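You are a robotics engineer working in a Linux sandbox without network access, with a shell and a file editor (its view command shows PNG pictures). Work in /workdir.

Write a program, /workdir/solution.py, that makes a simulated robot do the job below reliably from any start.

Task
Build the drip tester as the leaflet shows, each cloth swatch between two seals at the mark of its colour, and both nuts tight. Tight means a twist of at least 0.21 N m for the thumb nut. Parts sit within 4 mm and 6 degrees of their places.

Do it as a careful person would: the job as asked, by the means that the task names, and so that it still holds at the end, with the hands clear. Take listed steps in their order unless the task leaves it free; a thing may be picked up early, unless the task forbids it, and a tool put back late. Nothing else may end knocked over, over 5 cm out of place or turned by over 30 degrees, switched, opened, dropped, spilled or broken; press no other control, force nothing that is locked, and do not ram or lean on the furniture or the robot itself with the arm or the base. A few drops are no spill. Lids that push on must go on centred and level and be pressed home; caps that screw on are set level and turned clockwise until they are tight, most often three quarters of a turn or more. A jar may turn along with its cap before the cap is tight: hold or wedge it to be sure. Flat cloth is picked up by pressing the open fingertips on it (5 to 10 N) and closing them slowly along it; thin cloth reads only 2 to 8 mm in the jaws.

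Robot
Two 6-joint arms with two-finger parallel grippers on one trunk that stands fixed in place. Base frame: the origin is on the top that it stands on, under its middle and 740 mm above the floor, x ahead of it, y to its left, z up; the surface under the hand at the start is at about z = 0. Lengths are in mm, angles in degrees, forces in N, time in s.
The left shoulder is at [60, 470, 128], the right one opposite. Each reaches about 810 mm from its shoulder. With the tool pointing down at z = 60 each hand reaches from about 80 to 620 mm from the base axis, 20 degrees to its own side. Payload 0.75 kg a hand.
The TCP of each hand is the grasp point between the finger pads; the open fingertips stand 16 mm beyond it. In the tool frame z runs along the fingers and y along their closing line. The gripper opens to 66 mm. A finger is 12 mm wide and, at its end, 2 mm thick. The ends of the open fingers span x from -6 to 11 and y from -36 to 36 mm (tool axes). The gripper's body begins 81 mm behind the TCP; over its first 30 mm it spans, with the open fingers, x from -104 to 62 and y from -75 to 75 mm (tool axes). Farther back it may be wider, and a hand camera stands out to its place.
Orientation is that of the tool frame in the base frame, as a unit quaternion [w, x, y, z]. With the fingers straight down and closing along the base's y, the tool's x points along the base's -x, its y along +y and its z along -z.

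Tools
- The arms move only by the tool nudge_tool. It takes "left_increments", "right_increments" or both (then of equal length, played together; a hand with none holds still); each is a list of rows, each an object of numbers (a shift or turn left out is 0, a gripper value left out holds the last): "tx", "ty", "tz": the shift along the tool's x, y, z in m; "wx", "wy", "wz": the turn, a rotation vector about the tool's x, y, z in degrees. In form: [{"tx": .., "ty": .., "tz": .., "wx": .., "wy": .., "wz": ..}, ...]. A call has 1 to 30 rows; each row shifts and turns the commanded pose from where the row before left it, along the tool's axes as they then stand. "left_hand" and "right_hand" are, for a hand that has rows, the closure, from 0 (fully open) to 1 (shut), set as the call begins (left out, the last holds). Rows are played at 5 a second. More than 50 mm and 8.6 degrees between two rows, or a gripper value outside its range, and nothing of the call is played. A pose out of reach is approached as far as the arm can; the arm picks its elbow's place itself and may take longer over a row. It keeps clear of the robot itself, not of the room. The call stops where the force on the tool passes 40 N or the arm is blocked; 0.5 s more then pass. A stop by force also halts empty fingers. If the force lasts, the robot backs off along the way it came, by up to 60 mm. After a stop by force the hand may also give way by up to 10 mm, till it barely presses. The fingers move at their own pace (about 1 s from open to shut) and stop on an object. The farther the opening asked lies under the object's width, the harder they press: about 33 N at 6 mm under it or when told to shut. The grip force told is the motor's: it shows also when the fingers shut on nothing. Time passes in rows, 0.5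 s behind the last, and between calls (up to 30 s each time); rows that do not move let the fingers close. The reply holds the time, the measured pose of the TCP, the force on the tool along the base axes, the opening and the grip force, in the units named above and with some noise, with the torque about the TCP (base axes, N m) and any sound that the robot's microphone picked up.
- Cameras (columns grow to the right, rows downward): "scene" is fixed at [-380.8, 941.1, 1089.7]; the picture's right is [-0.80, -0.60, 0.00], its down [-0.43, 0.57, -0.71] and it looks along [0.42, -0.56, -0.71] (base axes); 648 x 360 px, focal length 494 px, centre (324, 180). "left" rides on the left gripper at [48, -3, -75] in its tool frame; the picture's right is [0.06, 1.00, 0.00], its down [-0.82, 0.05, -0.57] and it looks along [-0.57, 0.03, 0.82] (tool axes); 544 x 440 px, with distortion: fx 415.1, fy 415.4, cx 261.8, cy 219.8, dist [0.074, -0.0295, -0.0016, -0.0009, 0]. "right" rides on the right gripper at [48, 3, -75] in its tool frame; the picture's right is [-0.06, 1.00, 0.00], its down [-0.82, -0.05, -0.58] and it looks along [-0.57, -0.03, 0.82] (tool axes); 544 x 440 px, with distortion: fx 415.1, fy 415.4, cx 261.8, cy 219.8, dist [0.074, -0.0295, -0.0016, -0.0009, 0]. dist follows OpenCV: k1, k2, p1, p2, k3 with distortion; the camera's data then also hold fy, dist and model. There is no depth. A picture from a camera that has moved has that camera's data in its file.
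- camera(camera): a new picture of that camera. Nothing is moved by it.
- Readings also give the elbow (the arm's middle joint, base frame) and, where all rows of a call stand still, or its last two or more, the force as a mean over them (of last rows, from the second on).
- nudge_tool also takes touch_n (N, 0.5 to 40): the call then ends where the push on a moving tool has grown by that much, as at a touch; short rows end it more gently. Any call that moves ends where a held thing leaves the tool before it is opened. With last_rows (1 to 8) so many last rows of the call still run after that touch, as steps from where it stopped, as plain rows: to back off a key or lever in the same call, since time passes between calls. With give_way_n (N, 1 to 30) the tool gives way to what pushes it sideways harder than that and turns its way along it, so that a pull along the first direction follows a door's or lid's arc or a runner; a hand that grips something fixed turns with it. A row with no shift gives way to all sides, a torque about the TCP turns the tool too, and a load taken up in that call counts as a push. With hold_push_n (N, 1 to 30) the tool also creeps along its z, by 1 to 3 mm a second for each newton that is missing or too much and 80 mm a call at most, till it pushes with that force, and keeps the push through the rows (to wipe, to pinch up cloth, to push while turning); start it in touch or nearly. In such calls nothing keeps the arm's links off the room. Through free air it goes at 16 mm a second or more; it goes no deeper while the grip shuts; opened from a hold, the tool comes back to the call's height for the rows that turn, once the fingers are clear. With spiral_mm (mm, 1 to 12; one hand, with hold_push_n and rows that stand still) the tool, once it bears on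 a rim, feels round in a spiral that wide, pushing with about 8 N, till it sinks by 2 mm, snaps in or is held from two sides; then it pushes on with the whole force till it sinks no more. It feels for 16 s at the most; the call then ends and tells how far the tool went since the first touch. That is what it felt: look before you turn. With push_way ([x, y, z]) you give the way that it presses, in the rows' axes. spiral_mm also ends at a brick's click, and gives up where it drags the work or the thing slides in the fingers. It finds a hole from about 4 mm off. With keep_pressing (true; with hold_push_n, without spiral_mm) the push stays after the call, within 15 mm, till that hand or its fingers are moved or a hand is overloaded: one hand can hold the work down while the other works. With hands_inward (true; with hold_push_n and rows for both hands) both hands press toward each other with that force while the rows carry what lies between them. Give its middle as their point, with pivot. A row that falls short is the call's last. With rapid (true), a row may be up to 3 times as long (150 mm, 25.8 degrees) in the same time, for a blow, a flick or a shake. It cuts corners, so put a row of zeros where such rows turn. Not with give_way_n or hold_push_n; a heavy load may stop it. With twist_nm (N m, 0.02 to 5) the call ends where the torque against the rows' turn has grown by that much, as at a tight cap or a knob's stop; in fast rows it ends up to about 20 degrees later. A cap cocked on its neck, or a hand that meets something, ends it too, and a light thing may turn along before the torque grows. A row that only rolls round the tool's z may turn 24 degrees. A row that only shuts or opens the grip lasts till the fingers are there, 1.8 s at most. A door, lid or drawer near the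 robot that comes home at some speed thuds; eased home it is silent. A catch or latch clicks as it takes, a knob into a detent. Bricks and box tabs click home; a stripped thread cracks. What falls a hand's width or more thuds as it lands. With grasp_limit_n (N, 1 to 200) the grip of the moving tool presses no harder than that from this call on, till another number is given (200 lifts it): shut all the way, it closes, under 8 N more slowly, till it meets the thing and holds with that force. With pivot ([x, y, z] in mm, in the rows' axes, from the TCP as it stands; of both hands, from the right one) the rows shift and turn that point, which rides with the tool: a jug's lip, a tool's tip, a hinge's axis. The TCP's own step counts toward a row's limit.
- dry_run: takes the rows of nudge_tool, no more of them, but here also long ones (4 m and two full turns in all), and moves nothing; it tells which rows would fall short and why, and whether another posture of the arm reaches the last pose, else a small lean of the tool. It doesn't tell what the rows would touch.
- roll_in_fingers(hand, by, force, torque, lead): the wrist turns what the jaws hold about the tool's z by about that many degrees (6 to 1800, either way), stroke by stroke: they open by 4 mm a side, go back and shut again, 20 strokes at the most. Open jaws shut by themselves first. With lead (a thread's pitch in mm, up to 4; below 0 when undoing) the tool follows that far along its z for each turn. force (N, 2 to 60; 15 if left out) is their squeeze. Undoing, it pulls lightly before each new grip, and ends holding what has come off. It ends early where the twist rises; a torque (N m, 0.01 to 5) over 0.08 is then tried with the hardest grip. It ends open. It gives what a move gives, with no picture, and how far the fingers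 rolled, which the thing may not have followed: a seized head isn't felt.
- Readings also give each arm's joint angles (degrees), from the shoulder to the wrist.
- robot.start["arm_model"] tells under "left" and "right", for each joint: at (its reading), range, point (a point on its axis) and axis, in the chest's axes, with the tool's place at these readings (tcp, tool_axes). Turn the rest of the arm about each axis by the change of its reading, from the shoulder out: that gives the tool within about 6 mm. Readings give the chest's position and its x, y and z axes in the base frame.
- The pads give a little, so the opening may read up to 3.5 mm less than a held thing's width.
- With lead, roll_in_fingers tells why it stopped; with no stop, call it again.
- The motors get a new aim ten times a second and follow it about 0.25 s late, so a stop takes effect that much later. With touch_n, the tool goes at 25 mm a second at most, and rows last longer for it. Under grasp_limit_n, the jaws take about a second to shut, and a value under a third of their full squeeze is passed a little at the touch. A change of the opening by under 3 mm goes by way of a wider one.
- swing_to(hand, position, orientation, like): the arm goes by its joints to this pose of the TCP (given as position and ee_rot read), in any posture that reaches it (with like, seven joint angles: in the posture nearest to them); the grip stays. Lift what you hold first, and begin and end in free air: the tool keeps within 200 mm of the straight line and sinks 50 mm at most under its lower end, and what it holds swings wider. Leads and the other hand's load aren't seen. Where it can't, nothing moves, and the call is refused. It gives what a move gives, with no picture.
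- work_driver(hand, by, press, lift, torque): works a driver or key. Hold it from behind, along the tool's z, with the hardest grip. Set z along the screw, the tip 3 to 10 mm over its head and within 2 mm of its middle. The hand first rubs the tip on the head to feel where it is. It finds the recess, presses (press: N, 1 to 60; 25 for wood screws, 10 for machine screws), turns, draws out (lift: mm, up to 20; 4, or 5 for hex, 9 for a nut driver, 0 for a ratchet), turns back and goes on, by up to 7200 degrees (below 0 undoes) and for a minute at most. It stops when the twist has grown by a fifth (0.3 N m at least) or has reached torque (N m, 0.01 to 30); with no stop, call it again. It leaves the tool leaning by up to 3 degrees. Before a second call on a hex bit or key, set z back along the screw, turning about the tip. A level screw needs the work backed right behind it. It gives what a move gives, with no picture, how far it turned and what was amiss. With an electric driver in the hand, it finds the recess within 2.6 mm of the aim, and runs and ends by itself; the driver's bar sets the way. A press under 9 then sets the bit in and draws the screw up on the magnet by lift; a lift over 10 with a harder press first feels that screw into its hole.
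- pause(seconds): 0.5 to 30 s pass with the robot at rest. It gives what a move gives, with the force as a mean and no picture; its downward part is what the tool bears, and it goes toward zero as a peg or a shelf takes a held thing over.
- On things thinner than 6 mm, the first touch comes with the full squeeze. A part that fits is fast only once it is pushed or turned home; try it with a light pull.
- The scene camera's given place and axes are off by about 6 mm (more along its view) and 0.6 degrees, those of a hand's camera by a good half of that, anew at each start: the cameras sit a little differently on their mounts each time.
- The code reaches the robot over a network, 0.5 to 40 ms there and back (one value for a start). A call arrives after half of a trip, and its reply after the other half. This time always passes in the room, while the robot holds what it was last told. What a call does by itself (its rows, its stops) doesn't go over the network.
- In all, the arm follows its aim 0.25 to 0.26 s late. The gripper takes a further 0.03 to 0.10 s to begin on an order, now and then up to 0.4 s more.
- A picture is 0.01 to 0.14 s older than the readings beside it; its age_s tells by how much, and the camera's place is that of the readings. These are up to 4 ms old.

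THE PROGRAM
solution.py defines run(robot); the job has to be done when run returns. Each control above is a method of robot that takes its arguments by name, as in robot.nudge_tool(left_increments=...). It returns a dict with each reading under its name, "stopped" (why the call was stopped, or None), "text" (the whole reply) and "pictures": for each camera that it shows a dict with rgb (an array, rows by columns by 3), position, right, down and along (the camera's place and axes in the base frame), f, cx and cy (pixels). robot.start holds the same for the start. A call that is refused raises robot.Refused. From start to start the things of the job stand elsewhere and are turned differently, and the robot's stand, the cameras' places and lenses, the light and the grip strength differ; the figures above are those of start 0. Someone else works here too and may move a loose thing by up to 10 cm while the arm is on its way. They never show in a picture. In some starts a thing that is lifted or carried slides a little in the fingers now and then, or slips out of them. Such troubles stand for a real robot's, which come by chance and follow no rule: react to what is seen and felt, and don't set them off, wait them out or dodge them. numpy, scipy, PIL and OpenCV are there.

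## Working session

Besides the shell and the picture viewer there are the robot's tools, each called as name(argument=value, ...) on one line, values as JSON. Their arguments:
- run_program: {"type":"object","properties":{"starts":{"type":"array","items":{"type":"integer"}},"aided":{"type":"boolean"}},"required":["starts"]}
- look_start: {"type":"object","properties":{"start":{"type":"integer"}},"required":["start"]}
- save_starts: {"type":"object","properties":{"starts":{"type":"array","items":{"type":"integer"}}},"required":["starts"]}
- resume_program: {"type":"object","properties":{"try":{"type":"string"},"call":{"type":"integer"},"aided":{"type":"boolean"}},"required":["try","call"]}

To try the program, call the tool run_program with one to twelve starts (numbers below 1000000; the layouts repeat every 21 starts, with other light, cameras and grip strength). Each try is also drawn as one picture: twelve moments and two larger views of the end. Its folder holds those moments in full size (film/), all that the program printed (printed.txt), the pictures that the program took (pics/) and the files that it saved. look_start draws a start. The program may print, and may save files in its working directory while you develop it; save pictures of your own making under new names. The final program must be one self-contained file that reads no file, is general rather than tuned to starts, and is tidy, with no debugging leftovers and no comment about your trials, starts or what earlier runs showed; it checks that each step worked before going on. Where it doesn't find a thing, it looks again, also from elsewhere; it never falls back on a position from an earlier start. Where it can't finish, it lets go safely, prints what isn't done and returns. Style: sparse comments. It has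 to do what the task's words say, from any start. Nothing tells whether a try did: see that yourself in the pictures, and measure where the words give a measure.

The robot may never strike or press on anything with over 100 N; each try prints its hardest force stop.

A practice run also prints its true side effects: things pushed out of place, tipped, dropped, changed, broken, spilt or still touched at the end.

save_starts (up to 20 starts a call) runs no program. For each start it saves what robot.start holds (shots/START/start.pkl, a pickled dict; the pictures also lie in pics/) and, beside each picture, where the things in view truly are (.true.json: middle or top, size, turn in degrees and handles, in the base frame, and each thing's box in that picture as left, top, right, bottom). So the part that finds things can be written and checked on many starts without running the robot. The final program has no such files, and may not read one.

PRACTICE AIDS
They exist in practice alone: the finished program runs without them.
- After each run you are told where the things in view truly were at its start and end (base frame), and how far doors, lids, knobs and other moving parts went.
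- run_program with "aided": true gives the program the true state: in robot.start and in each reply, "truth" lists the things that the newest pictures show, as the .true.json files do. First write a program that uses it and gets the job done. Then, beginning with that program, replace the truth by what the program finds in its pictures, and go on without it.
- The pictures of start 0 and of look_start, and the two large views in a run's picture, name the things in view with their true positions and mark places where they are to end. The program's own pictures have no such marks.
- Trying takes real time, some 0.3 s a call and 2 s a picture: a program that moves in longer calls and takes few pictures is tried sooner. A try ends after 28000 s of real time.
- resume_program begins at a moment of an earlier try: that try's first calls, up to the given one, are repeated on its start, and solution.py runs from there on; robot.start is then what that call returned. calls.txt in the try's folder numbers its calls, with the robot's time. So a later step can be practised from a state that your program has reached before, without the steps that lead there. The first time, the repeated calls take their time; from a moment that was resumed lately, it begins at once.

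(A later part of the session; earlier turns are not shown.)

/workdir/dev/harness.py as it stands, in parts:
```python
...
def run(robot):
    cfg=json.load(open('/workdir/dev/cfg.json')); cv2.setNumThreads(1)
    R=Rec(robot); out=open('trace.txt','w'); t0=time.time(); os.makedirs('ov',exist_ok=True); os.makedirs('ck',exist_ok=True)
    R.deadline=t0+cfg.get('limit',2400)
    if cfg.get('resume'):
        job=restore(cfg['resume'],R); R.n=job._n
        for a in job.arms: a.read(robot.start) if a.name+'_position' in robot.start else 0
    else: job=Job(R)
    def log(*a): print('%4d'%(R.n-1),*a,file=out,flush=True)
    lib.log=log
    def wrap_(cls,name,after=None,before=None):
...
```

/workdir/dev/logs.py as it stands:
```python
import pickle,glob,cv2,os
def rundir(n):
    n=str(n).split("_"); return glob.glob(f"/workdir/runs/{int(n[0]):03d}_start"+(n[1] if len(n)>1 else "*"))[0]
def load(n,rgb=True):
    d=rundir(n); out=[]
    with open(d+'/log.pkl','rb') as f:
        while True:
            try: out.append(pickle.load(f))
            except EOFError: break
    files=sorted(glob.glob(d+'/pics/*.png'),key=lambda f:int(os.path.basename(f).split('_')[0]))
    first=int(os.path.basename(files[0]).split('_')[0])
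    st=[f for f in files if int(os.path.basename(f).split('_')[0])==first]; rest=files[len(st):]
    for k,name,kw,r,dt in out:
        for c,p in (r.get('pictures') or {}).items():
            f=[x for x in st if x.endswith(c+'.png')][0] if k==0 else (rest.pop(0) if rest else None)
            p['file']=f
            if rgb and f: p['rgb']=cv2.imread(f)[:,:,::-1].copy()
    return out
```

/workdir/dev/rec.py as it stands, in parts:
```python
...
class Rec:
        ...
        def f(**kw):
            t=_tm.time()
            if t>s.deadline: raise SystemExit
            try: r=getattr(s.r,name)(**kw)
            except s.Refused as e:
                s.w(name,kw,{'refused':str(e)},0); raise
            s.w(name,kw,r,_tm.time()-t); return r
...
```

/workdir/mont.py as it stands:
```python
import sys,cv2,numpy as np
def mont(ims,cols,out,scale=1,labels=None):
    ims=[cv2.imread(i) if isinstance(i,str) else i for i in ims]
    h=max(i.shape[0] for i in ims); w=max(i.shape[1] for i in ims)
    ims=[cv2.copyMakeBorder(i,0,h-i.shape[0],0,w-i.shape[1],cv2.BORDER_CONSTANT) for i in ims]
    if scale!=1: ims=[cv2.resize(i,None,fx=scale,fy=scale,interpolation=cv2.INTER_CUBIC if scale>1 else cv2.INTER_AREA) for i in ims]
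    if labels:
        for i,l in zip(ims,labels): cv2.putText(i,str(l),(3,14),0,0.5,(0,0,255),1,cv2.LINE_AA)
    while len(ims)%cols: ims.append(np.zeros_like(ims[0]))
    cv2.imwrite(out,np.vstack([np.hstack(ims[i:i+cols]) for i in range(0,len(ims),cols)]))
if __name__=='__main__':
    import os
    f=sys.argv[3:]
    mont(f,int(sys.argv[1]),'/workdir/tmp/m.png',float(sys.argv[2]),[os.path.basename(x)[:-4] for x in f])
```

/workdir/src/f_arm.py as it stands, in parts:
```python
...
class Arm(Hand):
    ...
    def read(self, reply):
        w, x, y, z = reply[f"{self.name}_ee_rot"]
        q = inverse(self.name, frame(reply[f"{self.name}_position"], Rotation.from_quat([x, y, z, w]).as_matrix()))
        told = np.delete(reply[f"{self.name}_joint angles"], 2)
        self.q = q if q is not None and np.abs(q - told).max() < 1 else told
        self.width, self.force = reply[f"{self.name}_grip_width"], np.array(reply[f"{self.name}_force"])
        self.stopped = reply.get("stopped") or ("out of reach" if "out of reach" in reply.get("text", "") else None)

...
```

```bash
cd /workdir; cat src/h_job.py
```

```text
# --------------------------------------------------------------------- job

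SURVEY = [(400, 82), (400, 58), (400, 34), (400, 10), (400, -14), (150, -20), (150, 25), (150, 70)]
STROKE, TWIST, THREAD = 163.0, 0.26, 8.0
PATIENCE = 20


class Seat:
    """Where a thing belongs on its support, or on the table. It is guided over the last `depth` mm."""

    def __init__(self, kind, under, place, depth=0.0, play=2.0):
        self.kind, self.under, self.place, self.depth, self.play = kind, under, place, depth, play
        self.thing, self.done, self.guides = None, False, ()

    @property
    def support(self):
        return self.under.thing if isinstance(self.under, Seat) else self.under

    @property
    def pose(self):
        pose = self.support.pose @ self.place if self.support else self.place
        if self.guides:
            a, b = (apply(inv(pose) @ seat.thing.pose, seat.kind.height * UP) * [1, 1, 0] for seat in self.guides)
            pose = pose @ frame((a + b) / 2, rot_z(heading(b - a)))
        return pose

    def holds(self, thing):
        relative = inv(self.pose) @ thing.pose
        return (norm(relative[:2, 3]) < 3.5 and tipping(relative) < 7
                and -5 < relative[2, 3] < 4 + THREAD * (self.kind is NUT))

    def take(self, thing):
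        """From now on the thing is believed to sit here; a nut has yet to be screwed down."""
        lying = tipping(self.place) > 1
        turn = 0.3 * (lying or not self.kind.round)
        if not self.support:
            anchor = frame(self.place[:3, 3] * [1, 1, 0])
            thing.put(None, anchor, inv(anchor) @ self.place, [2, 2, 0, 0, 0, 6 * turn])
        elif self.kind is NUT:
            thing.put(self.support, shifted(self.place, THREAD * UP), frame(), [0.4, 0.4, 3, 0.3, 0.3, 0])
        else:
            thing.put(self.support, self.place, frame(), np.array([0.7, 0.7, 0.3, 0.5, 0.5, turn]) * self.play)
        self.thing, self.done, thing.askew = thing, self.kind is not NUT, lying


def quarter_turns(pose):
    return round(tipping(pose) / 90)


def seats_at(kind, point, quarters):
    """Seats on the table for a thing that stands, lies on its side, or stands on its head."""
    yaws = [heading(shoulder - point) + flip for shoulder in SHOULDER.values() for flip in (0, 180)] if quarters == 1 else [0]
    return [Seat(kind, None, frame(point * [1, 1, 0], rot_z(yaw)) @ kind.resting(90 * quarters)) for yaw in yaws]


def seats_on(under, kinds, x, z, entry, play):
    return [Seat(kind, under, frame([end * x, 0, z]), entry - z, play) for kind, end in zip(kinds, ENDS)]


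def leaflet_steps(base):
    lower = seats_on(base, [LOWER], 0, FLOOR + 50, ROD_TOP, 1.7)
    upper = seats_on(base, [UPPER], 0, FLOOR + 84.5, ROD_TOP, 1.6)
    tubes = seats_on(upper[0], [TUBE] * 2, STATION, 10, 28, 1.3)
    yoke = seats_on(upper[0], [YOKE], 0, 120, 130, 1.0)
    yoke[0].guides = tubes
    return [seats_on(base, [SLEEVE] * 2, ROD, FLOOR, ROD_TOP, 1.3),
            seats_on(base, [CUP] * 2, STATION, FLOOR + 1, FLOOR + 5, 2.0),
            lower,
            seats_on(lower[0], [SEAL] * 2, STATION, 10, 29.7, 0.7),
            seats_on(lower[0], [BLUE_HOOP, ORANGE_HOOP], STATION, 18, 29.7, 0.7),
            seats_on(lower[0], [SEAL] * 2, STATION, 26, 29.7, 0.7),
            upper,
            seats_on(base, [NUT] * 2, ROD, FLOOR + 95, ROD_TOP, 1.0),
            tubes,
            yoke,
            seats_on(yoke[0], [FUNNEL] * 2, STATION, 1.5, 17, 2.0)]


class Job:
    def __init__(self, robot):
        self.world, self.steps = World(), None
        self.arms = [Arm(robot, self.world.belief, name) for name in SIDE]
        self.working, self.view, self.shunted = None, None, collections.Counter()

    # Moving and looking

    def rest_pose(self, arm, radius=300, inward=0, tilt=0):
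        azimuth = SIDE[arm.name] * inward
        return tool_pose(SHOULDER[arm.name] * [1, 1, 0] + rot_z(azimuth) @ [radius, 0, 260], azimuth, tilt)

    def look(self, arm):
        self.view = arm.picture()
        self.world.see(self.view)

    def travel(self, arm, pose, opening=OPEN):
        if self.working not in (arm, None):
            self.park()
        self.working = arm
        goal = arm.joints_for(pose)
        if goal is None:
            raise Trouble("out of reach")
        if not arm.aim_known:
            arm.renew_aim()
        arm.follow(route(arm, Room(self.world), goal), **({} if arm.held else arm.closure(opening)))

    def park(self):
        if self.working:
            self.travel(self.working, self.rest_pose(self.working))
        self.working = None

    def survey(self):
        views = []
        for arm in self.arms:
            arm.renew_aim()
            arm.follow([inverse(arm.name, self.rest_pose(arm))])
        for arm in self.arms:
            taken = []
            for radius, inward in SURVEY:
                arm.follow([inverse(arm.name, self.rest_pose(arm, radius, inward, -13))])
                taken.append(arm.picture())
            arm.follow([inverse(arm.name, self.rest_pose(arm))])
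            self.world.calibrate(arm, taken)
            views += taken
        postures = [arm.q for arm in self.arms]
        self.world.survey(views)
        for arm, q in zip(self.arms, postures):
            arm.q = q

    def examine(self, point, tried):
        """Looks down on a point, from a pose unlike those already tried."""
        ways = []
        for arm, tilt, turn, height in itertools.product(self.arms, (0, 20, 40), (0, -40, 40), (220, 290)):
            rotation = tool_pose(point, heading(point - SHOULDER[arm.name]) + turn, tilt)[:3, :3]
            sight = rotation @ [-0.42, 0, 0.9]
            pose = frame(point + sight * (height - 0.5 * point[2]) / sight[2], rotation)
            cost = strain(arm.joints_for(pose))
            if cost is not None and all(norm(pose[:3, 3] - other[:3, 3]) > 45 for other in tried):
                cost += tilt / 20 + abs(turn) / 40 + height / 100 + (arm is not self.working) + 4 * bool(arm.held)
                ways.append((cost, arm, pose))
        room = Room(self.world)
        for _, arm, pose in sorted(ways, key=lambda way: way[0]):
            if room.admits(arm, pose, 30):
                tried.append(pose)
                try:
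                    self.travel(arm, pose)
                except Trouble:
                    return self.recover()
                return self.look(arm)

    def search(self, kinds, rounds):
        """Looks round where things of these kinds were last seen, then so many times all over the table."""
        gone = [thing for kind in kinds for thing in self.world.all_of(kind) if thing.lost]
        places = [thing.pose[:3, 3] * [1, 1, 0] for thing in gone]
        points = [place + rot_z(turn) @ [far, 0, 0] for far, turn in
                  [(0, 0), (90, 0), (90, 120), (90, 240), (0, 0), (140, 60), (140, 180), (140, 300)] for place in places]
        grid = [np.array([x, y, 0.0]) for x in (60, 250, 440, 620) for y in range(-600, 601, 200)]
        points += sorted(grid, key=lambda point: min([norm(point - place) for place in places] or [point[1]])) * rounds
        tried = []
        for point in points:
            if set(kinds) & set(self.world.missing()):
                for thing in gone:
                    thing.askew = thing.askew or thing.lost and len(tried) > 3 and thing.kind.width > 0
                self.examine(point, tried)

    def peek(self, arm, hover, thing, tried):
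        """Looks past what the hand holds at the thing under it."""
        room, ways = Room(self.world), []
        for back, aside in itertools.product((0, 60, 120), (-70, 0, 70)):
            pose = shifted(hover, rot_z(heading(hover[:3, 0])) @ [back, aside, 5])
            if (back, aside) not in tried and room.admits(arm, pose, 15):
                insight = self.world.insight(self.view, arm.joints_for(pose), thing)
                ways.append((np.hypot(back, aside) / 10 - min(insight, 40), back, aside, pose))
        if ways:
            _, back, aside, pose = cheapest(ways)
            tried.append((back, aside))
            self.travel(arm, pose)
            self.look(arm)

    # Handling

    def pick(self, thing, transfer):
        arm, kind, start = transfer.arm, thing.kind, thing.pose
        clear = overlap(kind, transfer.relative)

        def target(back):
            return backed(thing.pose @ frame(rotation=rot_z(transfer.turn)) @ inv(transfer.relative), back)

        planned = target(0)
        self.world.failed.append(planned)
        for move, back in ((lambda pose: self.travel(arm, pose, kind.opening), HOVER), (arm.straight, 8)):
            move(target(clear + back))
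            self.look(arm)
            if thing.lost or norm(step_between(planned, target(0)) / np.repeat([18, 12], 3)) > 1:
                self.world.failed.pop()
                raise Trouble(f"the {kind.name} is not where it was")
        arm.straight(target(clear + 2), stride=5)
        arm.settle(target(clear + 2), PAD, [1.8, 1.8, 4, 2, 2, 2])
        arm.straight(target(0), stride=8)
        arm.settle(target(0), PAD, [2, 2, 1.5, 2, 2, 2], tries=2)
        if norm(arm.miss(target(0), PAD)[:3]) > 6:
            raise Trouble(f"the fingers don't get to the {kind.name}")
        relative = inv(arm.pose) @ thing.pose
        arm.jaws(0)
        if not arm.grips(kind):
            raise Trouble(f"the fingers missed the {kind.name}")
        self.world.failed.pop()
        relative[1, 3] -= apply(relative, kind.grip * UP)[1]
        thing.put(arm, frame(PAD), frame(-PAD) @ relative, np.multiply([1, 0.3, 1, 1, 2, 1], 1 + thing.askew))
        arm.held = thing
        arm.straight(shifted(arm.pose, LIFT * UP))

    def place(self, arm, seat):
        thing, kind, support = arm.held, arm.held.kind, seat.support
        turn = seat_turn(arm, Room(self.world), seat)[1]
        if turn is None:
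            raise Trouble(f"no way to set the {kind.name} down")
        start, offset, peeks = seat.pose, np.zeros(3), [(0, 0)]

        def target(rise):
            return shifted(seat.pose @ frame(rotation=rot_z(turn)), rise * UP + offset) @ inv(thing.pose) @ arm.pose

        def check():
            if support and (support.root.lost or norm(seat.pose[:3, 3] - start[:3, 3]) > 20):
                raise Trouble(f"the {support.root.kind.name} is not where it was")

        self.travel(arm, target(seat.depth + LIFT))
        self.look(arm)
        check()
        hidden = support and ((support.root.agreement or 0) < 0.7 or self.world.insight(self.view, arm.q, support.root) < 6)
        across = 1.1 if support else 3
        tolerances = [across, across, 4, 1.5, 1.5, 8 if kind.round else across / (kind.high[0] * DEG)]
        entered = max(seat.depth - 8, -3)
        for attempt in range(7):
            if support and (attempt in (2, 5) or hidden and not attempt):
                arm.straight(target(seat.depth + LIFT))
                self.peek(arm, target(seat.depth + LIFT), support.root, peeks)
                check()
                self.travel(arm, target(seat.depth + LIFT))
            arm.straight(target(seat.depth + 11))
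            self.look(arm)
            check()
            offset = rot_z(90 * attempt) @ [max(seat.play, 1.3) * (attempt > 2), 0, 0]
            arm.straight(target(seat.depth + 4), stride=5)
            arm.settle(target(seat.depth + 4), arm.load[1][:3, 3], tolerances)
            log("  homed", arm.miss(target(seat.depth + 4), arm.load[1][:3, 3]).round(2))
            arm.straight(target(entered), stride=4, touching=True)
            log("  rise", apply(inv(seat.pose), thing.pose[:3, 3]), entered)
            if thing.pose[2, 3] - seat.pose[2, 3] < (max(entered + 5, 2.3) if support else 6):
                break
        else:
            self.world.failed.append(target(0))
            arm.straight(target(seat.depth + LIFT))
            raise Trouble(f"the {kind.name} does not go in")
        offset = np.zeros(3)
        if entered > -3 and kind is not NUT:
            arm.straight(target(-3), stride=10, touching=True)
            log("  deep", apply(inv(seat.pose), thing.pose[:3, 3]))
        self.release(arm, seat)

    def release(self, arm, seat):
        thing, clear = arm.held, overlap(*arm.load)
        arm.relax()
        arm.jaws(thing.kind.width + 6)
        arm.held = None
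        seat.take(thing)
        if seat.support and thing.kind is NUT:
            return self.screw_down(arm, seat)
        arm.straight(backed(arm.pose, clear + HOVER))
        self.look(arm)

    def confirm(self, seat):
        """Checks by sight that a thing sits in its seat; if it doesn't, the seat is open again."""
        thing, tried = seat.thing, []
        for looks_left in (2, 1, 0):
            gone = thing.agreement is not None and thing.agreement < 0.3
            if not gone and seat.holds(thing):
                return
            if looks_left:
                self.examine(seat.pose[:3, 3], tried)
        thing.set_loose(lost=gone)
        seat.thing, seat.done = None, False
        raise Trouble(f"the {seat.kind.name} does not sit in its place")

    def screw_down(self, arm, seat):
        """Runs a nut down its rod in long strokes, then turns it slowly till it is tight."""
        opening, ahead = NUT.width + 12, SIDE[arm.name]

        def over(tips, yaw=None, x=0.0):
            yaw = heading(-arm.pose[:3, 0]) if yaw is None else yaw
            return tool_pose(apply(seat.pose, (16 + tips) * UP), yaw) @ frame([-x, 0, 0])

        def come_down(yaw, x):
            arm.jaws(opening)
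            arm.straight(shifted(arm.pose, 20 * UP))
            self.travel(arm, over(28, yaw, x), opening)
            self.look(arm)
            for tips, stride in ((17, 12), (4.5, 5)):
                arm.straight(over(tips, yaw, x), stride)
                arm.settle(over(tips, yaw, x), PAD, [1.5, 1.5, 1.5 + tips / 8, 1.5, 1.5, 9])

        outward = heading(seat.pose[:3, 3] - SHOULDER[arm.name])
        arm.jaws(opening)
        for _ in range(14):
            arm.roll(-ahead * STROKE, 23.5, opening)
            arm.settle(over(5.5), PAD, [1.8, 1.8, 2.5, 1.5, 1.5, 9])
            seated = arm.roll(ahead * STROKE, 23.5, 0, twist_nm=0.15)
            log("  stroke", seated, arm.q[5], arm.width, apply(inv(arm.pose), seat.pose[:3, 3]))
            if seated:
                break
            if not arm.grips(NUT):
                come_down(outward, 0)
        seat.thing.put(seat.support, seat.place, frame(), [0.4, 0.4, 2, 0.3, 0.3, 0])
        for twist in np.linspace(TWIST, 0.22, 4):
            come_down(outward + 30, 2.5)
            tight = arm.roll(arm.aim[5] + ahead * 60, 3, 0, twist_nm=twist, pivot=[2.5, 0, 0]) and arm.grips(NUT)
            log("  tight", tight, twist, arm.q[5], arm.width, apply(inv(arm.pose), seat.pose[:3, 3]))
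            if tight:
                break
        arm.jaws(opening)
        arm.straight(shifted(arm.pose, 35 * UP))
        self.look(arm)
        if not tight:
            raise Trouble("the nut is not tight")
        seat.done = True

    def recover(self):
        """Finds out whether the hand still holds its thing, and gets it clear."""
        arm = self.working
        if arm is None:
            return
        if arm.held and not arm.grips(arm.held.kind):
            arm.held.set_loose(lost=True)
            arm.held = None
        if not arm.held:
            arm.jaws(arm.width + 10)
        if Room(self.world).clearance(arm, arm.pose, arm.q, arm.width, arm.load) < 15:
            for pose in [backed(arm.pose, 45)] * (not arm.held) + [shifted(arm.pose, 30 * UP), backed(arm.pose, 20)]:
                with contextlib.suppress(Trouble):
                    return arm.straight(pose)

    # Choosing

    def loose(self, kind):
        return [thing for thing in self.world.all_of(kind)
                if not thing.root.lost and thing.parent in (None, *self.world.all_of(BLOCK))]

    def spots(self, thing, room, badness, count=5):
        """Free places to set a thing down, the best first."""
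        kind, base = thing.kind, self.world.all_of(BASE)[0]
        turned = rot_z(0 if kind.round else heading(base.pose[:3, 0]))
        ranked = []
        for point in sorted((np.array([x, y, 0.0]) for x in range(60, 620, 20) for y in range(-600, 601, 20)), key=badness):
            place = frame(point, turned)
            gap = room.gap_around(kind, place) if self.world.on_table(apply(place, kind.shape.cloud), 30) else 0
            if gap > 12:
                ranked.append((badness(point) + 3 * max(0, 45 - gap), place))
            if len(ranked) == 20 * count:
                break
        places = []
        for _, place in sorted(ranked, key=lambda pair: pair[0]):
            if len(places) < count and all(norm(place[:3, 3] - other[:3, 3]) > 35 for other in places):
                places.append(place)
        holes = [seat for block in self.loose(BLOCK) for seat in seats_on(block, [FUNNEL] * 2, STATION, 10.5, 26, 2.0)
                 if kind is FUNNEL and thing.parent is not block and room.gap_around(kind, seat.pose, above=30) > 5]
        tipped = [seat for quarters in range(1, quarter_turns(thing.pose) * kind.round + 1) for place in places[:4]
                  for seat in seats_at(kind, place[:3, 3], quarters) if room.gap_around(kind, seat.pose) > 12]
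        return holes + [Seat(kind, None, place) for place in places] + tipped

    def spots_near(self, thing, room, count=5):
        here = thing.pose[:3, 3]
        return self.spots(thing, room, lambda p: abs(norm(p - here) - 130) / 3
                          + abs(min(norm(p - shoulder) for shoulder in SHOULDER.values()) - 400) / 2, count)

    def ways_to(self, thing, seat, room):
        """Moves (cost, thing, transfer, seat) that take a thing to its seat or to a place on the way."""
        kind, tipped = thing.kind, tipping(thing.pose) > 30
        way = functools.partial(best_transfer, self.arms, room, kind)
        transfer = way(thing.pose, seat)
        yield transfer.cost, thing, transfer, seat
        spots = self.spots(thing, room, lambda p: max(norm(p - s) for s in SHOULDER.values()) + max(0, 170 - norm(p)))
        spots += self.spots_near(thing, room) if tipped else []
        for quarters in range(3):
            least = np.inf
            for spot in spots:
                transfer = way(thing.pose, spot) if quarter_turns(spot.pose) == quarters else Transfer()
                if transfer.arm and quarters:
                    onward = 3 + 2 * quarters + min(way(spot.pose, after).cost
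                                                    for after in seats_at(kind, spot.pose[:3, 3], quarters - 1)) / 3
                elif transfer.arm:
                    onward = min(way(spot.pose, seat).cost, 5 if tipped else np.inf) + 3 * (kind is FUNNEL and not spot.support)
                else:
                    continue
                least = min(least, transfer.cost + onward)
                yield 4 + transfer.cost / 2 + onward, thing, transfer, spot
            if least < 16:
                break

    def choose_top(self, thing, seat):
        """Either end of a lying thing with like ends will do for its top; takes the handier one."""
        offsets, costs = thing.both_ways, []
        for thing.offset in offsets:
            costs.append(cheapest(self.ways_to(thing, seat, Room(self.world, [thing])))[0])
        thing.offset = offsets[np.argmin(costs)]

    def next_move(self, seats):
        """The thing to take, how, and where to: its seat, a place on the way, or out of another's way."""
        base = self.world.all_of(BASE)[0]
        options = [(thing, seat) for seat in seats for thing in self.loose(seat.kind)]
        options = [(thing, seat) for thing, seat in options if shadow_gap(BASE, base.pose, thing.pose[None, :3, 3]) < 10] or options
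        for thing, seat in dict(options).items():
            if thing.kind in REVERSIBLE and tipping(thing.pose) > 60:
                self.choose_top(thing, seat)
        ways = [self.ways_to(thing, seat, Room(self.world, [thing])) for thing, seat in options]
        best = cheapest([next(way) for way in ways])
        if best[0] > 9:
            best = cheapest([best, *itertools.chain(*ways)])
        if best[0] < 16:
            return best[1:]
        hindrances = []
        for (thing, seat), kind in itertools.product(options, KINDS):
            for other in self.loose(kind) if kind.width else ():
                gap = min(shadow_gap(thing.kind, pose, apply(other.pose, kind.shape.cloud)) for pose in (thing.pose, seat.pose))
                if other is not thing and gap < 30 + kind.height / 2 and self.shunted[other] < 2:
                    cost = cheapest(self.ways_to(thing, seat, Room(self.world, [thing, other])))[0]
                    hindrances.append((min(cost, 40) + gap / 20, other))
        for cost, other in sorted(hindrances, key=lambda pair: pair[0]):
            room = Room(self.world, [other])
            for spot in self.spots_near(other, room) if cost + 5 < best[0] else ():
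                transfer = best_transfer(self.arms, room, other.kind, other.pose, spot)
                if transfer.arm:
                    self.shunted[other] += 1
                    return other, transfer, spot
        if best[0] < np.inf:
            return best[1:]
        tried = []
        for thing in 2 * list(dict(options)):
            self.examine(thing.pose[:3, 3], tried)
        raise Trouble(f"the {seats[0].kind.name} can't be got at")

    def put_down(self, arm, seats):
        """Takes what a hand holds to one of the seats, or else to a free place."""
        room = Room(self.world)
        own = [seat for seat in seats if seat.kind is arm.held.kind and not seat.thing]
        cost, seat = cheapest([(np.inf, None)] + [(seat_turn(arm, room, seat)[0], seat) for seat in own])
        if cost == np.inf:
            spots = self.spots_near(arm.held, room, 25)
            cost, seat = cheapest([(seat_turn(arm, room, spot)[0] + k / 4, spot) for k, spot in enumerate(spots)])
        self.place(arm, seat)

    def find(self, kind):
        self.search([kind], rounds=0 if self.loose(kind) else 2)
        if not self.loose(kind):
            raise Defeat(f"no {kind.name} is to be found")

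    def advance(self, step, afresh):
        """Makes one move toward filling the seats of a step."""
        self.find(BASE)
        seats = [seat for seat in step if not seat.done]
        for arm in self.arms:
            if arm.held:
                return self.put_down(arm, [] if afresh else seats)
        for seat in seats:
            if seat.thing:
                return self.screw_down(min(self.arms, key=lambda arm: norm(seat.pose[:3, 3] - SHOULDER[arm.name])), seat)
        for kind in dict.fromkeys(seat.kind for seat in seats):
            self.find(kind)
        for seat in seats:
            for thing in filter(seat.holds, self.loose(seat.kind)):
                return seat.take(thing)
        thing, transfer, seat = self.next_move(seats)
        self.pick(thing, transfer)
        self.place(transfer.arm, seat)

    def build(self):
        if not self.steps:
            self.survey()
            self.search([kind for kind in KINDS if kind is not BLOCK], rounds=1)
            self.find(BASE)
            self.steps = leaflet_steps(self.loose(BASE)[0])
        for step in self.steps:
            moves, troubles = 0, []
            while not all(seat.done for seat in step):
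                moves += 1
                if moves > PATIENCE:
                    raise Defeat("; ".join(dict.fromkeys(troubles)) or "too many moves")
                try:
                    self.advance(step, afresh=len(troubles) % 2 == 0)
                    for seat in step:
                        if seat.done and seat.kind is not NUT:
                            self.confirm(seat)
                except Trouble as trouble:
                    troubles.append(str(trouble))
                    self.recover()

    def withdraw(self):
        """Sets down whatever is held, and takes the hands out of the way."""
        for _ in range(4):
            try:
                for arm in self.arms:
                    if arm.held:
                        self.put_down(arm, [])
                return self.park()
            except Trouble:
                self.recover()


def run(robot):
    job = Job(robot)
    try:
        job.build()
    except (Defeat, Trouble) as reason:
        undone = [seat.kind.name for step in job.steps or () for seat in step if not seat.done]
        print(f"Not finished: {reason}. Still to be built in: {', '.join(undone) or 'all parts'}.")
    job.withdraw()
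```

```bash
cd /workdir; cat dev/v2.py; cat dev/lib.py; cat dev/rec.py; cat dev/p1.py; ls runs | tail -30; ls tmp | head -50
```

```text
# survey evaluation over many logs: python v2.py 8_0 8_1 ...
from lib import *
import json,multiprocessing as mp,os
def truth_of(start):
    out=[]
    for f in glob.glob(f'/workdir/shots/{start%21}/pics/*.true.json'):
        d=json.load(open(f)); out+= d if isinstance(d,list) else d.get('things',d.get('truth'))
    return out
def views_of(run):
    L=load(run); w=World(); H={h:Hand(w.belief,h) for h in SIDE}; views=[]; last=L[0][3]; truth=[]
    for k,n,kw,r,dt in L:
        truth+=r.get('truth',[])
        if n=='nudge_tool': last=r
        if n=='camera' and kw['camera']!='scene':
            h=kw['camera']; H[h].q=inverse(h,rpose(last,h)); H[h].width=last[h+'_grip_width']
            v=View(r['pictures'][h],H[h]); v.k=k; views.append(v)
    views=views[:16]
    ok=[w.calibrate(H[h],[v for v in views if v.arm is H[h]][:8]) for h in SIDE]
    return w,H,views,truth,ok
def one(run):
    cv2.setNumThreads(1)
    w,H,views,truth,ok=views_of(run); t=time.time()
    see=World.see; seen=set()
    def s2(s,*a): see(s,*a); seen.update(s.things)
    World.see=s2; w.survey(views); World.see=see; truth+=truth_of(int(run.split('_')[1])); tb=w.table.cloud
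    out=[];errs=[]
    for th in w.things:
        c=apply(th.pose,th.kind.height/2*UP); d=[np.array(a['centre'][:2])-c[:2] for a in truth if NAME.get(a['name'])==th.kind.name]; d=min(d,key=norm) if d else None
        if d is not None and norm(d)<15 and not th.lost: errs.append(norm(d))
        elif th.kind not in (NUT,BLOCK,LEAFLET,FUNNEL,TUBE) or th.lost or len(w.all_of(th.kind))>th.kind.count: out.append('%s%s@%.0f,%.0f'%(th.kind.name,'?'*th.lost,*c[:2])+('/%.0f'%heading(th.pose[:,0]) if not th.kind.round else ''))
        if th.pose[2,2]<.99: out.append('%s tilt %.0f'%(th.kind.name,angle_between(th.pose[:3,2],UP)))
    out+=['[pruned %s@%.0f,%.0f %.2f]'%(t.kind.name,*t.pose[:2,3],t.support) for t in seen if t not in w.things]+['(weak %s %.2f)'%(t.kind.name,t.support) for t in w.things if t.support<.3]
    out+=['L%.0f,%.0f,%.0f %.1f'%(*t.pose[:2,3],heading(t.pose[:,0]),t.support) for t in w.all_of(LEAFLET)]
    return '%s %s %.0fs err %.1f/%.1f miss %s | %s'%(run,'' if all(ok) else ok,time.time()-t,np.mean(errs),max(errs),[k.name for k in w.missing()],' '.join(out))
if __name__=='__main__':
    with mp.Pool(2) as p:
        for s in p.imap(one,sys.argv[1:]): print(s,flush=True)
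import os,sys,glob,time,pickle; sys.path[:0]=['/workdir/dev','/workdir']
for f in sorted(glob.glob(os.environ.get('SRC','/workdir/src')+'/*.py')): exec(compile(open(f).read(),f,'exec'))
from logs import *
from mont import mont
np.set_printoptions(precision=2,suppress=True,linewidth=170)
def rpose(r,h):
    q=r[h+'_ee_rot']; return frame(r[h+'_position'],Rotation.from_quat([q[1],q[2],q[3],q[0]]).as_matrix())
NAME={'drip tester base':'base','white lower plate':'white plate','teal upper plate':'teal plate','tube yoke':'yoke','drip cup':'cup','spacer sleeve':'sleeve','rubber seal':'seal','blue swatch hoop':'blue hoop','orange swatch hoop':'orange hoop','water tube':'tube','funnel':'funnel'}
def overlay(w,v,z=2,text=True):
    im=cv2.resize((255*(np.clip(v.image,0,255)[:,:,::-1]/255.)**.8).astype(np.uint8),None,fx=z,fy=z,interpolation=cv2.INTER_CUBIC); C=v.arm.camera; lab=[]
    for t in w.things:
        e=w.edges(v,t)
        if not len(e[0]): continue
        uv,n=v.trace(C,apply(t.pose,e[0]),e[1]@t.pose[:3,:3].T)
        for u,nn,s in zip(uv,n,e[2]):
            tt=np.array([-nn[1],nn[0]]); p=[tuple(((u+k*tt+.5)*z*16-8).astype(int).tolist()) for k in (-1,1)]; cv2.line(im,*p,(255,0,255) if t.lost else (0,0,255) if DISTINCT[tuple(s)] else (0,200,0),1,cv2.LINE_AA,4)
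        lab.append((uv.mean(0),t.kind.name[:6]+(' %.2f'%t.agreement if t.agreement is not None else '')))
    im=cv2.rotate(im,cv2.ROTATE_180)
    if text:
        for u,s in lab: cv2.putText(im,s,tuple(((v.size-u)*z+[8,-14*z]).astype(int).tolist()),0,.3*z,(255,60,0),z//2+1 if z>2 else 1,cv2.LINE_AA)
    return im
def compare(w,truth):
    out=[]
    for t in w.things:
        c=apply(t.pose,t.kind.height/2*UP); d=[np.array(a['centre'][:2])-c[:2] for a in truth if NAME.get(a['name'])==t.kind.name]; d=min(d,key=norm) if d else None
        out.append('%s%s %s'%(t.kind.name,'?'*t.lost,('err %.1f %.1f'%tuple(d)) if d is not None and norm(d)<40 else 'at %.0f %.0f'%tuple(c[:2]))+(' tilt %.0f'%angle_between(t.pose[:3,2],UP) if t.pose[2,2]<.9999 else ''))
    return '; '.join(out)
Shape.gloss=None; Thing.conviction=np.inf; Thing.credit=0  # for old checkpoints
import pickle as _pk, time as _tm
class Rec:
    def __init__(s,robot):
        s.r=robot; s.start=robot.start; s.Refused=robot.Refused; s.f=open('log.pkl','wb'); s.n=0; s.clock=0; s.deadline=_tm.time()+3000; s.w('start',{},robot.start,0)
    def w(s,name,kw,r,dt):
        r=dict(r); s.clock=r.get("clock",s.clock)
        if r.get('pictures'): r['pictures']={k:{a:b for a,b in v.items() if a!='rgb'} for k,v in r['pictures'].items()}
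        _pk.dump((s.n,name,kw,r,dt),s.f); s.f.flush(); s.n+=1
    def __getattr__(s,name):
        def f(**kw):
            t=_tm.time()
            if t>s.deadline: raise SystemExit
            try: r=getattr(s.r,name)(**kw)
            except s.Refused as e:
                s.w(name,kw,{'refused':str(e)},0); raise
            s.w(name,kw,r,_tm.time()-t); return r
        return f
# offline plan check on survey logs
from v2 import *
class FR: pass
def mk(run):
    L=load(run); r=FR(); r.start=L[0][3]; job=Job(r); w=job.world; H={a.name:a for a in job.arms}; views=[]
    for k,n,kw,rr,dt in L:
        if n=='nudge_tool': [a.read(rr) for a in job.arms]
        if len(views)==16 and n=='nudge_tool': break
        if n=='camera': views.append(View(rr['pictures'][kw['camera']],H[kw['camera']]))
    qs=[a.q for a in job.arms]
    for h in SIDE: w.calibrate(H[h],[v for v in views if v.arm is H[h]])
    w.survey(views)
    for a,q in zip(job.arms,qs): a.q=q; a.robot=None
    job.robot=None
    return job
Arm.allowed=lambda s,p: True
def one(run):
    import harness; cv2.setNumThreads(1); f='/workdir/tmp/job_%s.pkl'%run
    if not os.path.exists(f): harness.P(open(f,'wb')).dump(mk(run))
    job=harness.restore(f); job.world.failed=[]; job.shunted=collections.Counter(); job.steps=leaflet_steps(job.loose(BASE)[0]); out=[]; t0=time.time()
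    for step in job.steps:
        while seats:=[s for s in step if not s.done]:
            try: t,tr,seat=job.next_move(seats)
            except Exception as e: out.append('FAIL %s %r'%(seats[0].kind.name,e)); break
            out.append('%s%s:%s%.0f/%.0f'%('' if seat.support and seat.support.kind is not BLOCK else '>>' if seat.support else '>',t.kind.name[:4],tr.arm.name[0],angle_between(tr.relative[:3,2],-UP),tr.cost))
            t.put(seat.support,seat.place,frame(),np.zeros(6)); seat.thing=t; seat.done=True
            if len(out)>40: break
        if 'FAIL' in out[-1]: break
    return '%s %.0fs '%(run,time.time()-t0)+' '.join(out)
if __name__=='__main__':
    with mp.Pool(2) as p:
        for s in p.imap(one,sys.argv[1:]): print(s,flush=True)
011_start9
012_start9
013_start9
014_start9
015_start9
016_start9
017_start12
017_start13
017_start14
017_start15
017_start16
017_start17
017_start18
017_start19
017_start20
017_start21
017_start22
017_start25
018_start42
018_start43
018_start44
018_start45
018_start46
018_start47
018_start48
018_start49
018_start50
018_start51
018_start52
018_start53
a.png
b.png
ba0.pkl
ba1.pkl
ba2.pkl
fing.pkl
job_17_12.pkl
job_17_13.pkl
job_8_0.pkl
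job_8_1.pkl
job_8_10.pkl
job_8_11.pkl
job_8_4.pkl
job_8_6.pkl
m.png
m1.png
m2.png
new.txt
old.txt
p.png
s00.jpg
s01.jpg
s02.jpg
s03.jpg
s04.jpg
s05.jpg
s06.jpg
s07.jpg
s08.jpg
s09.jpg
s10.jpg
s11.jpg
s12.jpg
s13.jpg
s14.jpg
s15.jpg
s16.jpg
s17.jpg
s18.jpg
s19.jpg
s20.jpg
s21.jpg
s22.jpg
s23.jpg
s24.jpg
s25.jpg
s26.jpg
s27.jpg
s28.jpg
s29.jpg
```

```bash
cd /workdir; export OMP_NUM_THREADS=1 OPENBLAS_NUM_THREADS=1; sed -i 's/t\.support/t.credit/g' dev/v2.py; rm -f tmp/job_*.pkl
cat > dev/build.py <<'E'
import glob,re,sys
s=''.join(open(f).read() for f in sorted(glob.glob('/workdir/src/*.py')))
s=re.sub(r'(?m)^ *log\(.*\n','',s)
s=re.sub(r'\n+(# -{10,} )',r'\n\n\n\1',s)
open(sys.argv[1] if len(sys.argv)>1 else '/workdir/solution.py','w').write(s)
E
cat > dev/wrapper.py <<'E'
import sys; sys.path.insert(0,'/workdir/dev')
from harness import run
E
time timeout 560 python dev/v2.py 8_0 8_1 8_4 8_6 8_7 8_10 8_11 17_12 17_13 17_14 17_19 17_25 18_44 18_45 18_47 18_50 18_51 2>&1 | cut -c1-260
```

```text
8_0 [None, None] 15s err 7.0/11.4 miss [] | funnel tilt 76 L531,39,-88 3.2
8_1 [None, None] 22s err 6.1/9.3 miss ['tube'] | (weak leaflet 0.20) L484,149,-94 0.2
8_4 [None, None] 14s err 4.4/6.3 miss [] | (weak seal 0.20) L534,-84,-90 2.5
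8_6 [None, None] 14s err 5.7/8.4 miss [] | funnel tilt 76 L506,-40,-84 2.6
8_7 [None, None] 18s err 4.8/7.2 miss [] | funnel tilt 68 L487,106,-89 2.2
8_10 [None, None] 19s err 3.6/5.9 miss [] | (weak wooden block 0.17) L487,174,-94 1.9
8_11 [None, None] 15s err 3.8/7.4 miss [] | (weak wooden block -0.03) L528,-1,-89 2.7
17_12 [None, None] 15s err 6.2/8.5 miss [] | L529,-113,-93 2.9
17_13 [None, None] 17s err 3.5/6.9 miss ['seal'] | seal@238,532 (weak funnel 0.29) L535,99,-89 2.2
17_14 [None, None] 14s err 2.4/4.3 miss [] | seal@354,407 sleeve@268,410 (weak wooden block -0.04) L493,-44,-86 3.3
17_19 [None, None] 22s err 2.6/3.6 miss ['nut'] | funnel tilt 69 seal@240,489 sleeve@287,572 L482,107,-91 0.5
17_25 [None, None] 15s err 4.3/6.3 miss [] | cup@528,358 [pruned sleeve@44,-7 -0.63] (weak seal 0.15) L531,-86,-93 2.8
18_44 [None, None] 17s err 2.8/4.0 miss [] | L502,-109,-96 2.9
18_45 [None, None] 13s err 3.4/4.3 miss [] | (weak wooden block 0.12) L535,8,-91 3.8
18_47 [None, None] 15s err 2.7/4.9 miss [] | L533,57,-89 2.9
18_50 [None, None] 19s err 1.2/2.1 miss [] | sleeve@317,510 [pruned sleeve@485,272 0.17] (weak yoke -0.27) L497,98,-85 3.1
18_51 [None, None] 14s err 2.7/6.6 miss [] | L536,-56,-87 3.1
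real	2m40.064s
user	5m1.935s
sys	0m2.764s
```

```bash
cd /workdir; python - <<'E'
s=open('dev/harness.py').read()
s=s.replace("""    R=Rec(robot); out=""","""    if cfg.get('groups'):
        import fcntl
        with open('/workdir/tmp/counter','a+') as f:
            fcntl.flock(f,fcntl.LOCK_EX); f.seek(0); k=len(f.read()); f.write('x')
        cfg.update(cfg['groups'][k%len(cfg['groups'])]); print('group',k%len(cfg['groups']),end=' ')
    R=Rec(robot); out=""")
open('dev/harness.py','w').write(s)
E
rm -f tmp/counter
cat > dev/cfg.json <<'E'
{"limit":3600,"troubles":8,"groups":[
{"drops":{"sleeve":1,"cup":1,"white plate":1},"stop":"blue hoop"},
{"drops":{"seal":1,"blue hoop":1,"teal plate":1},"stop":"tube"},
{"drops":{"nut":1,"tube":1,"orange hoop":1}},
{"drops":{"yoke":1,"funnel":1}}]}
E
cp dev/wrapper.py solution.py; rm -rf src_019; cp -r src src_019
```

```text
(no output)
```

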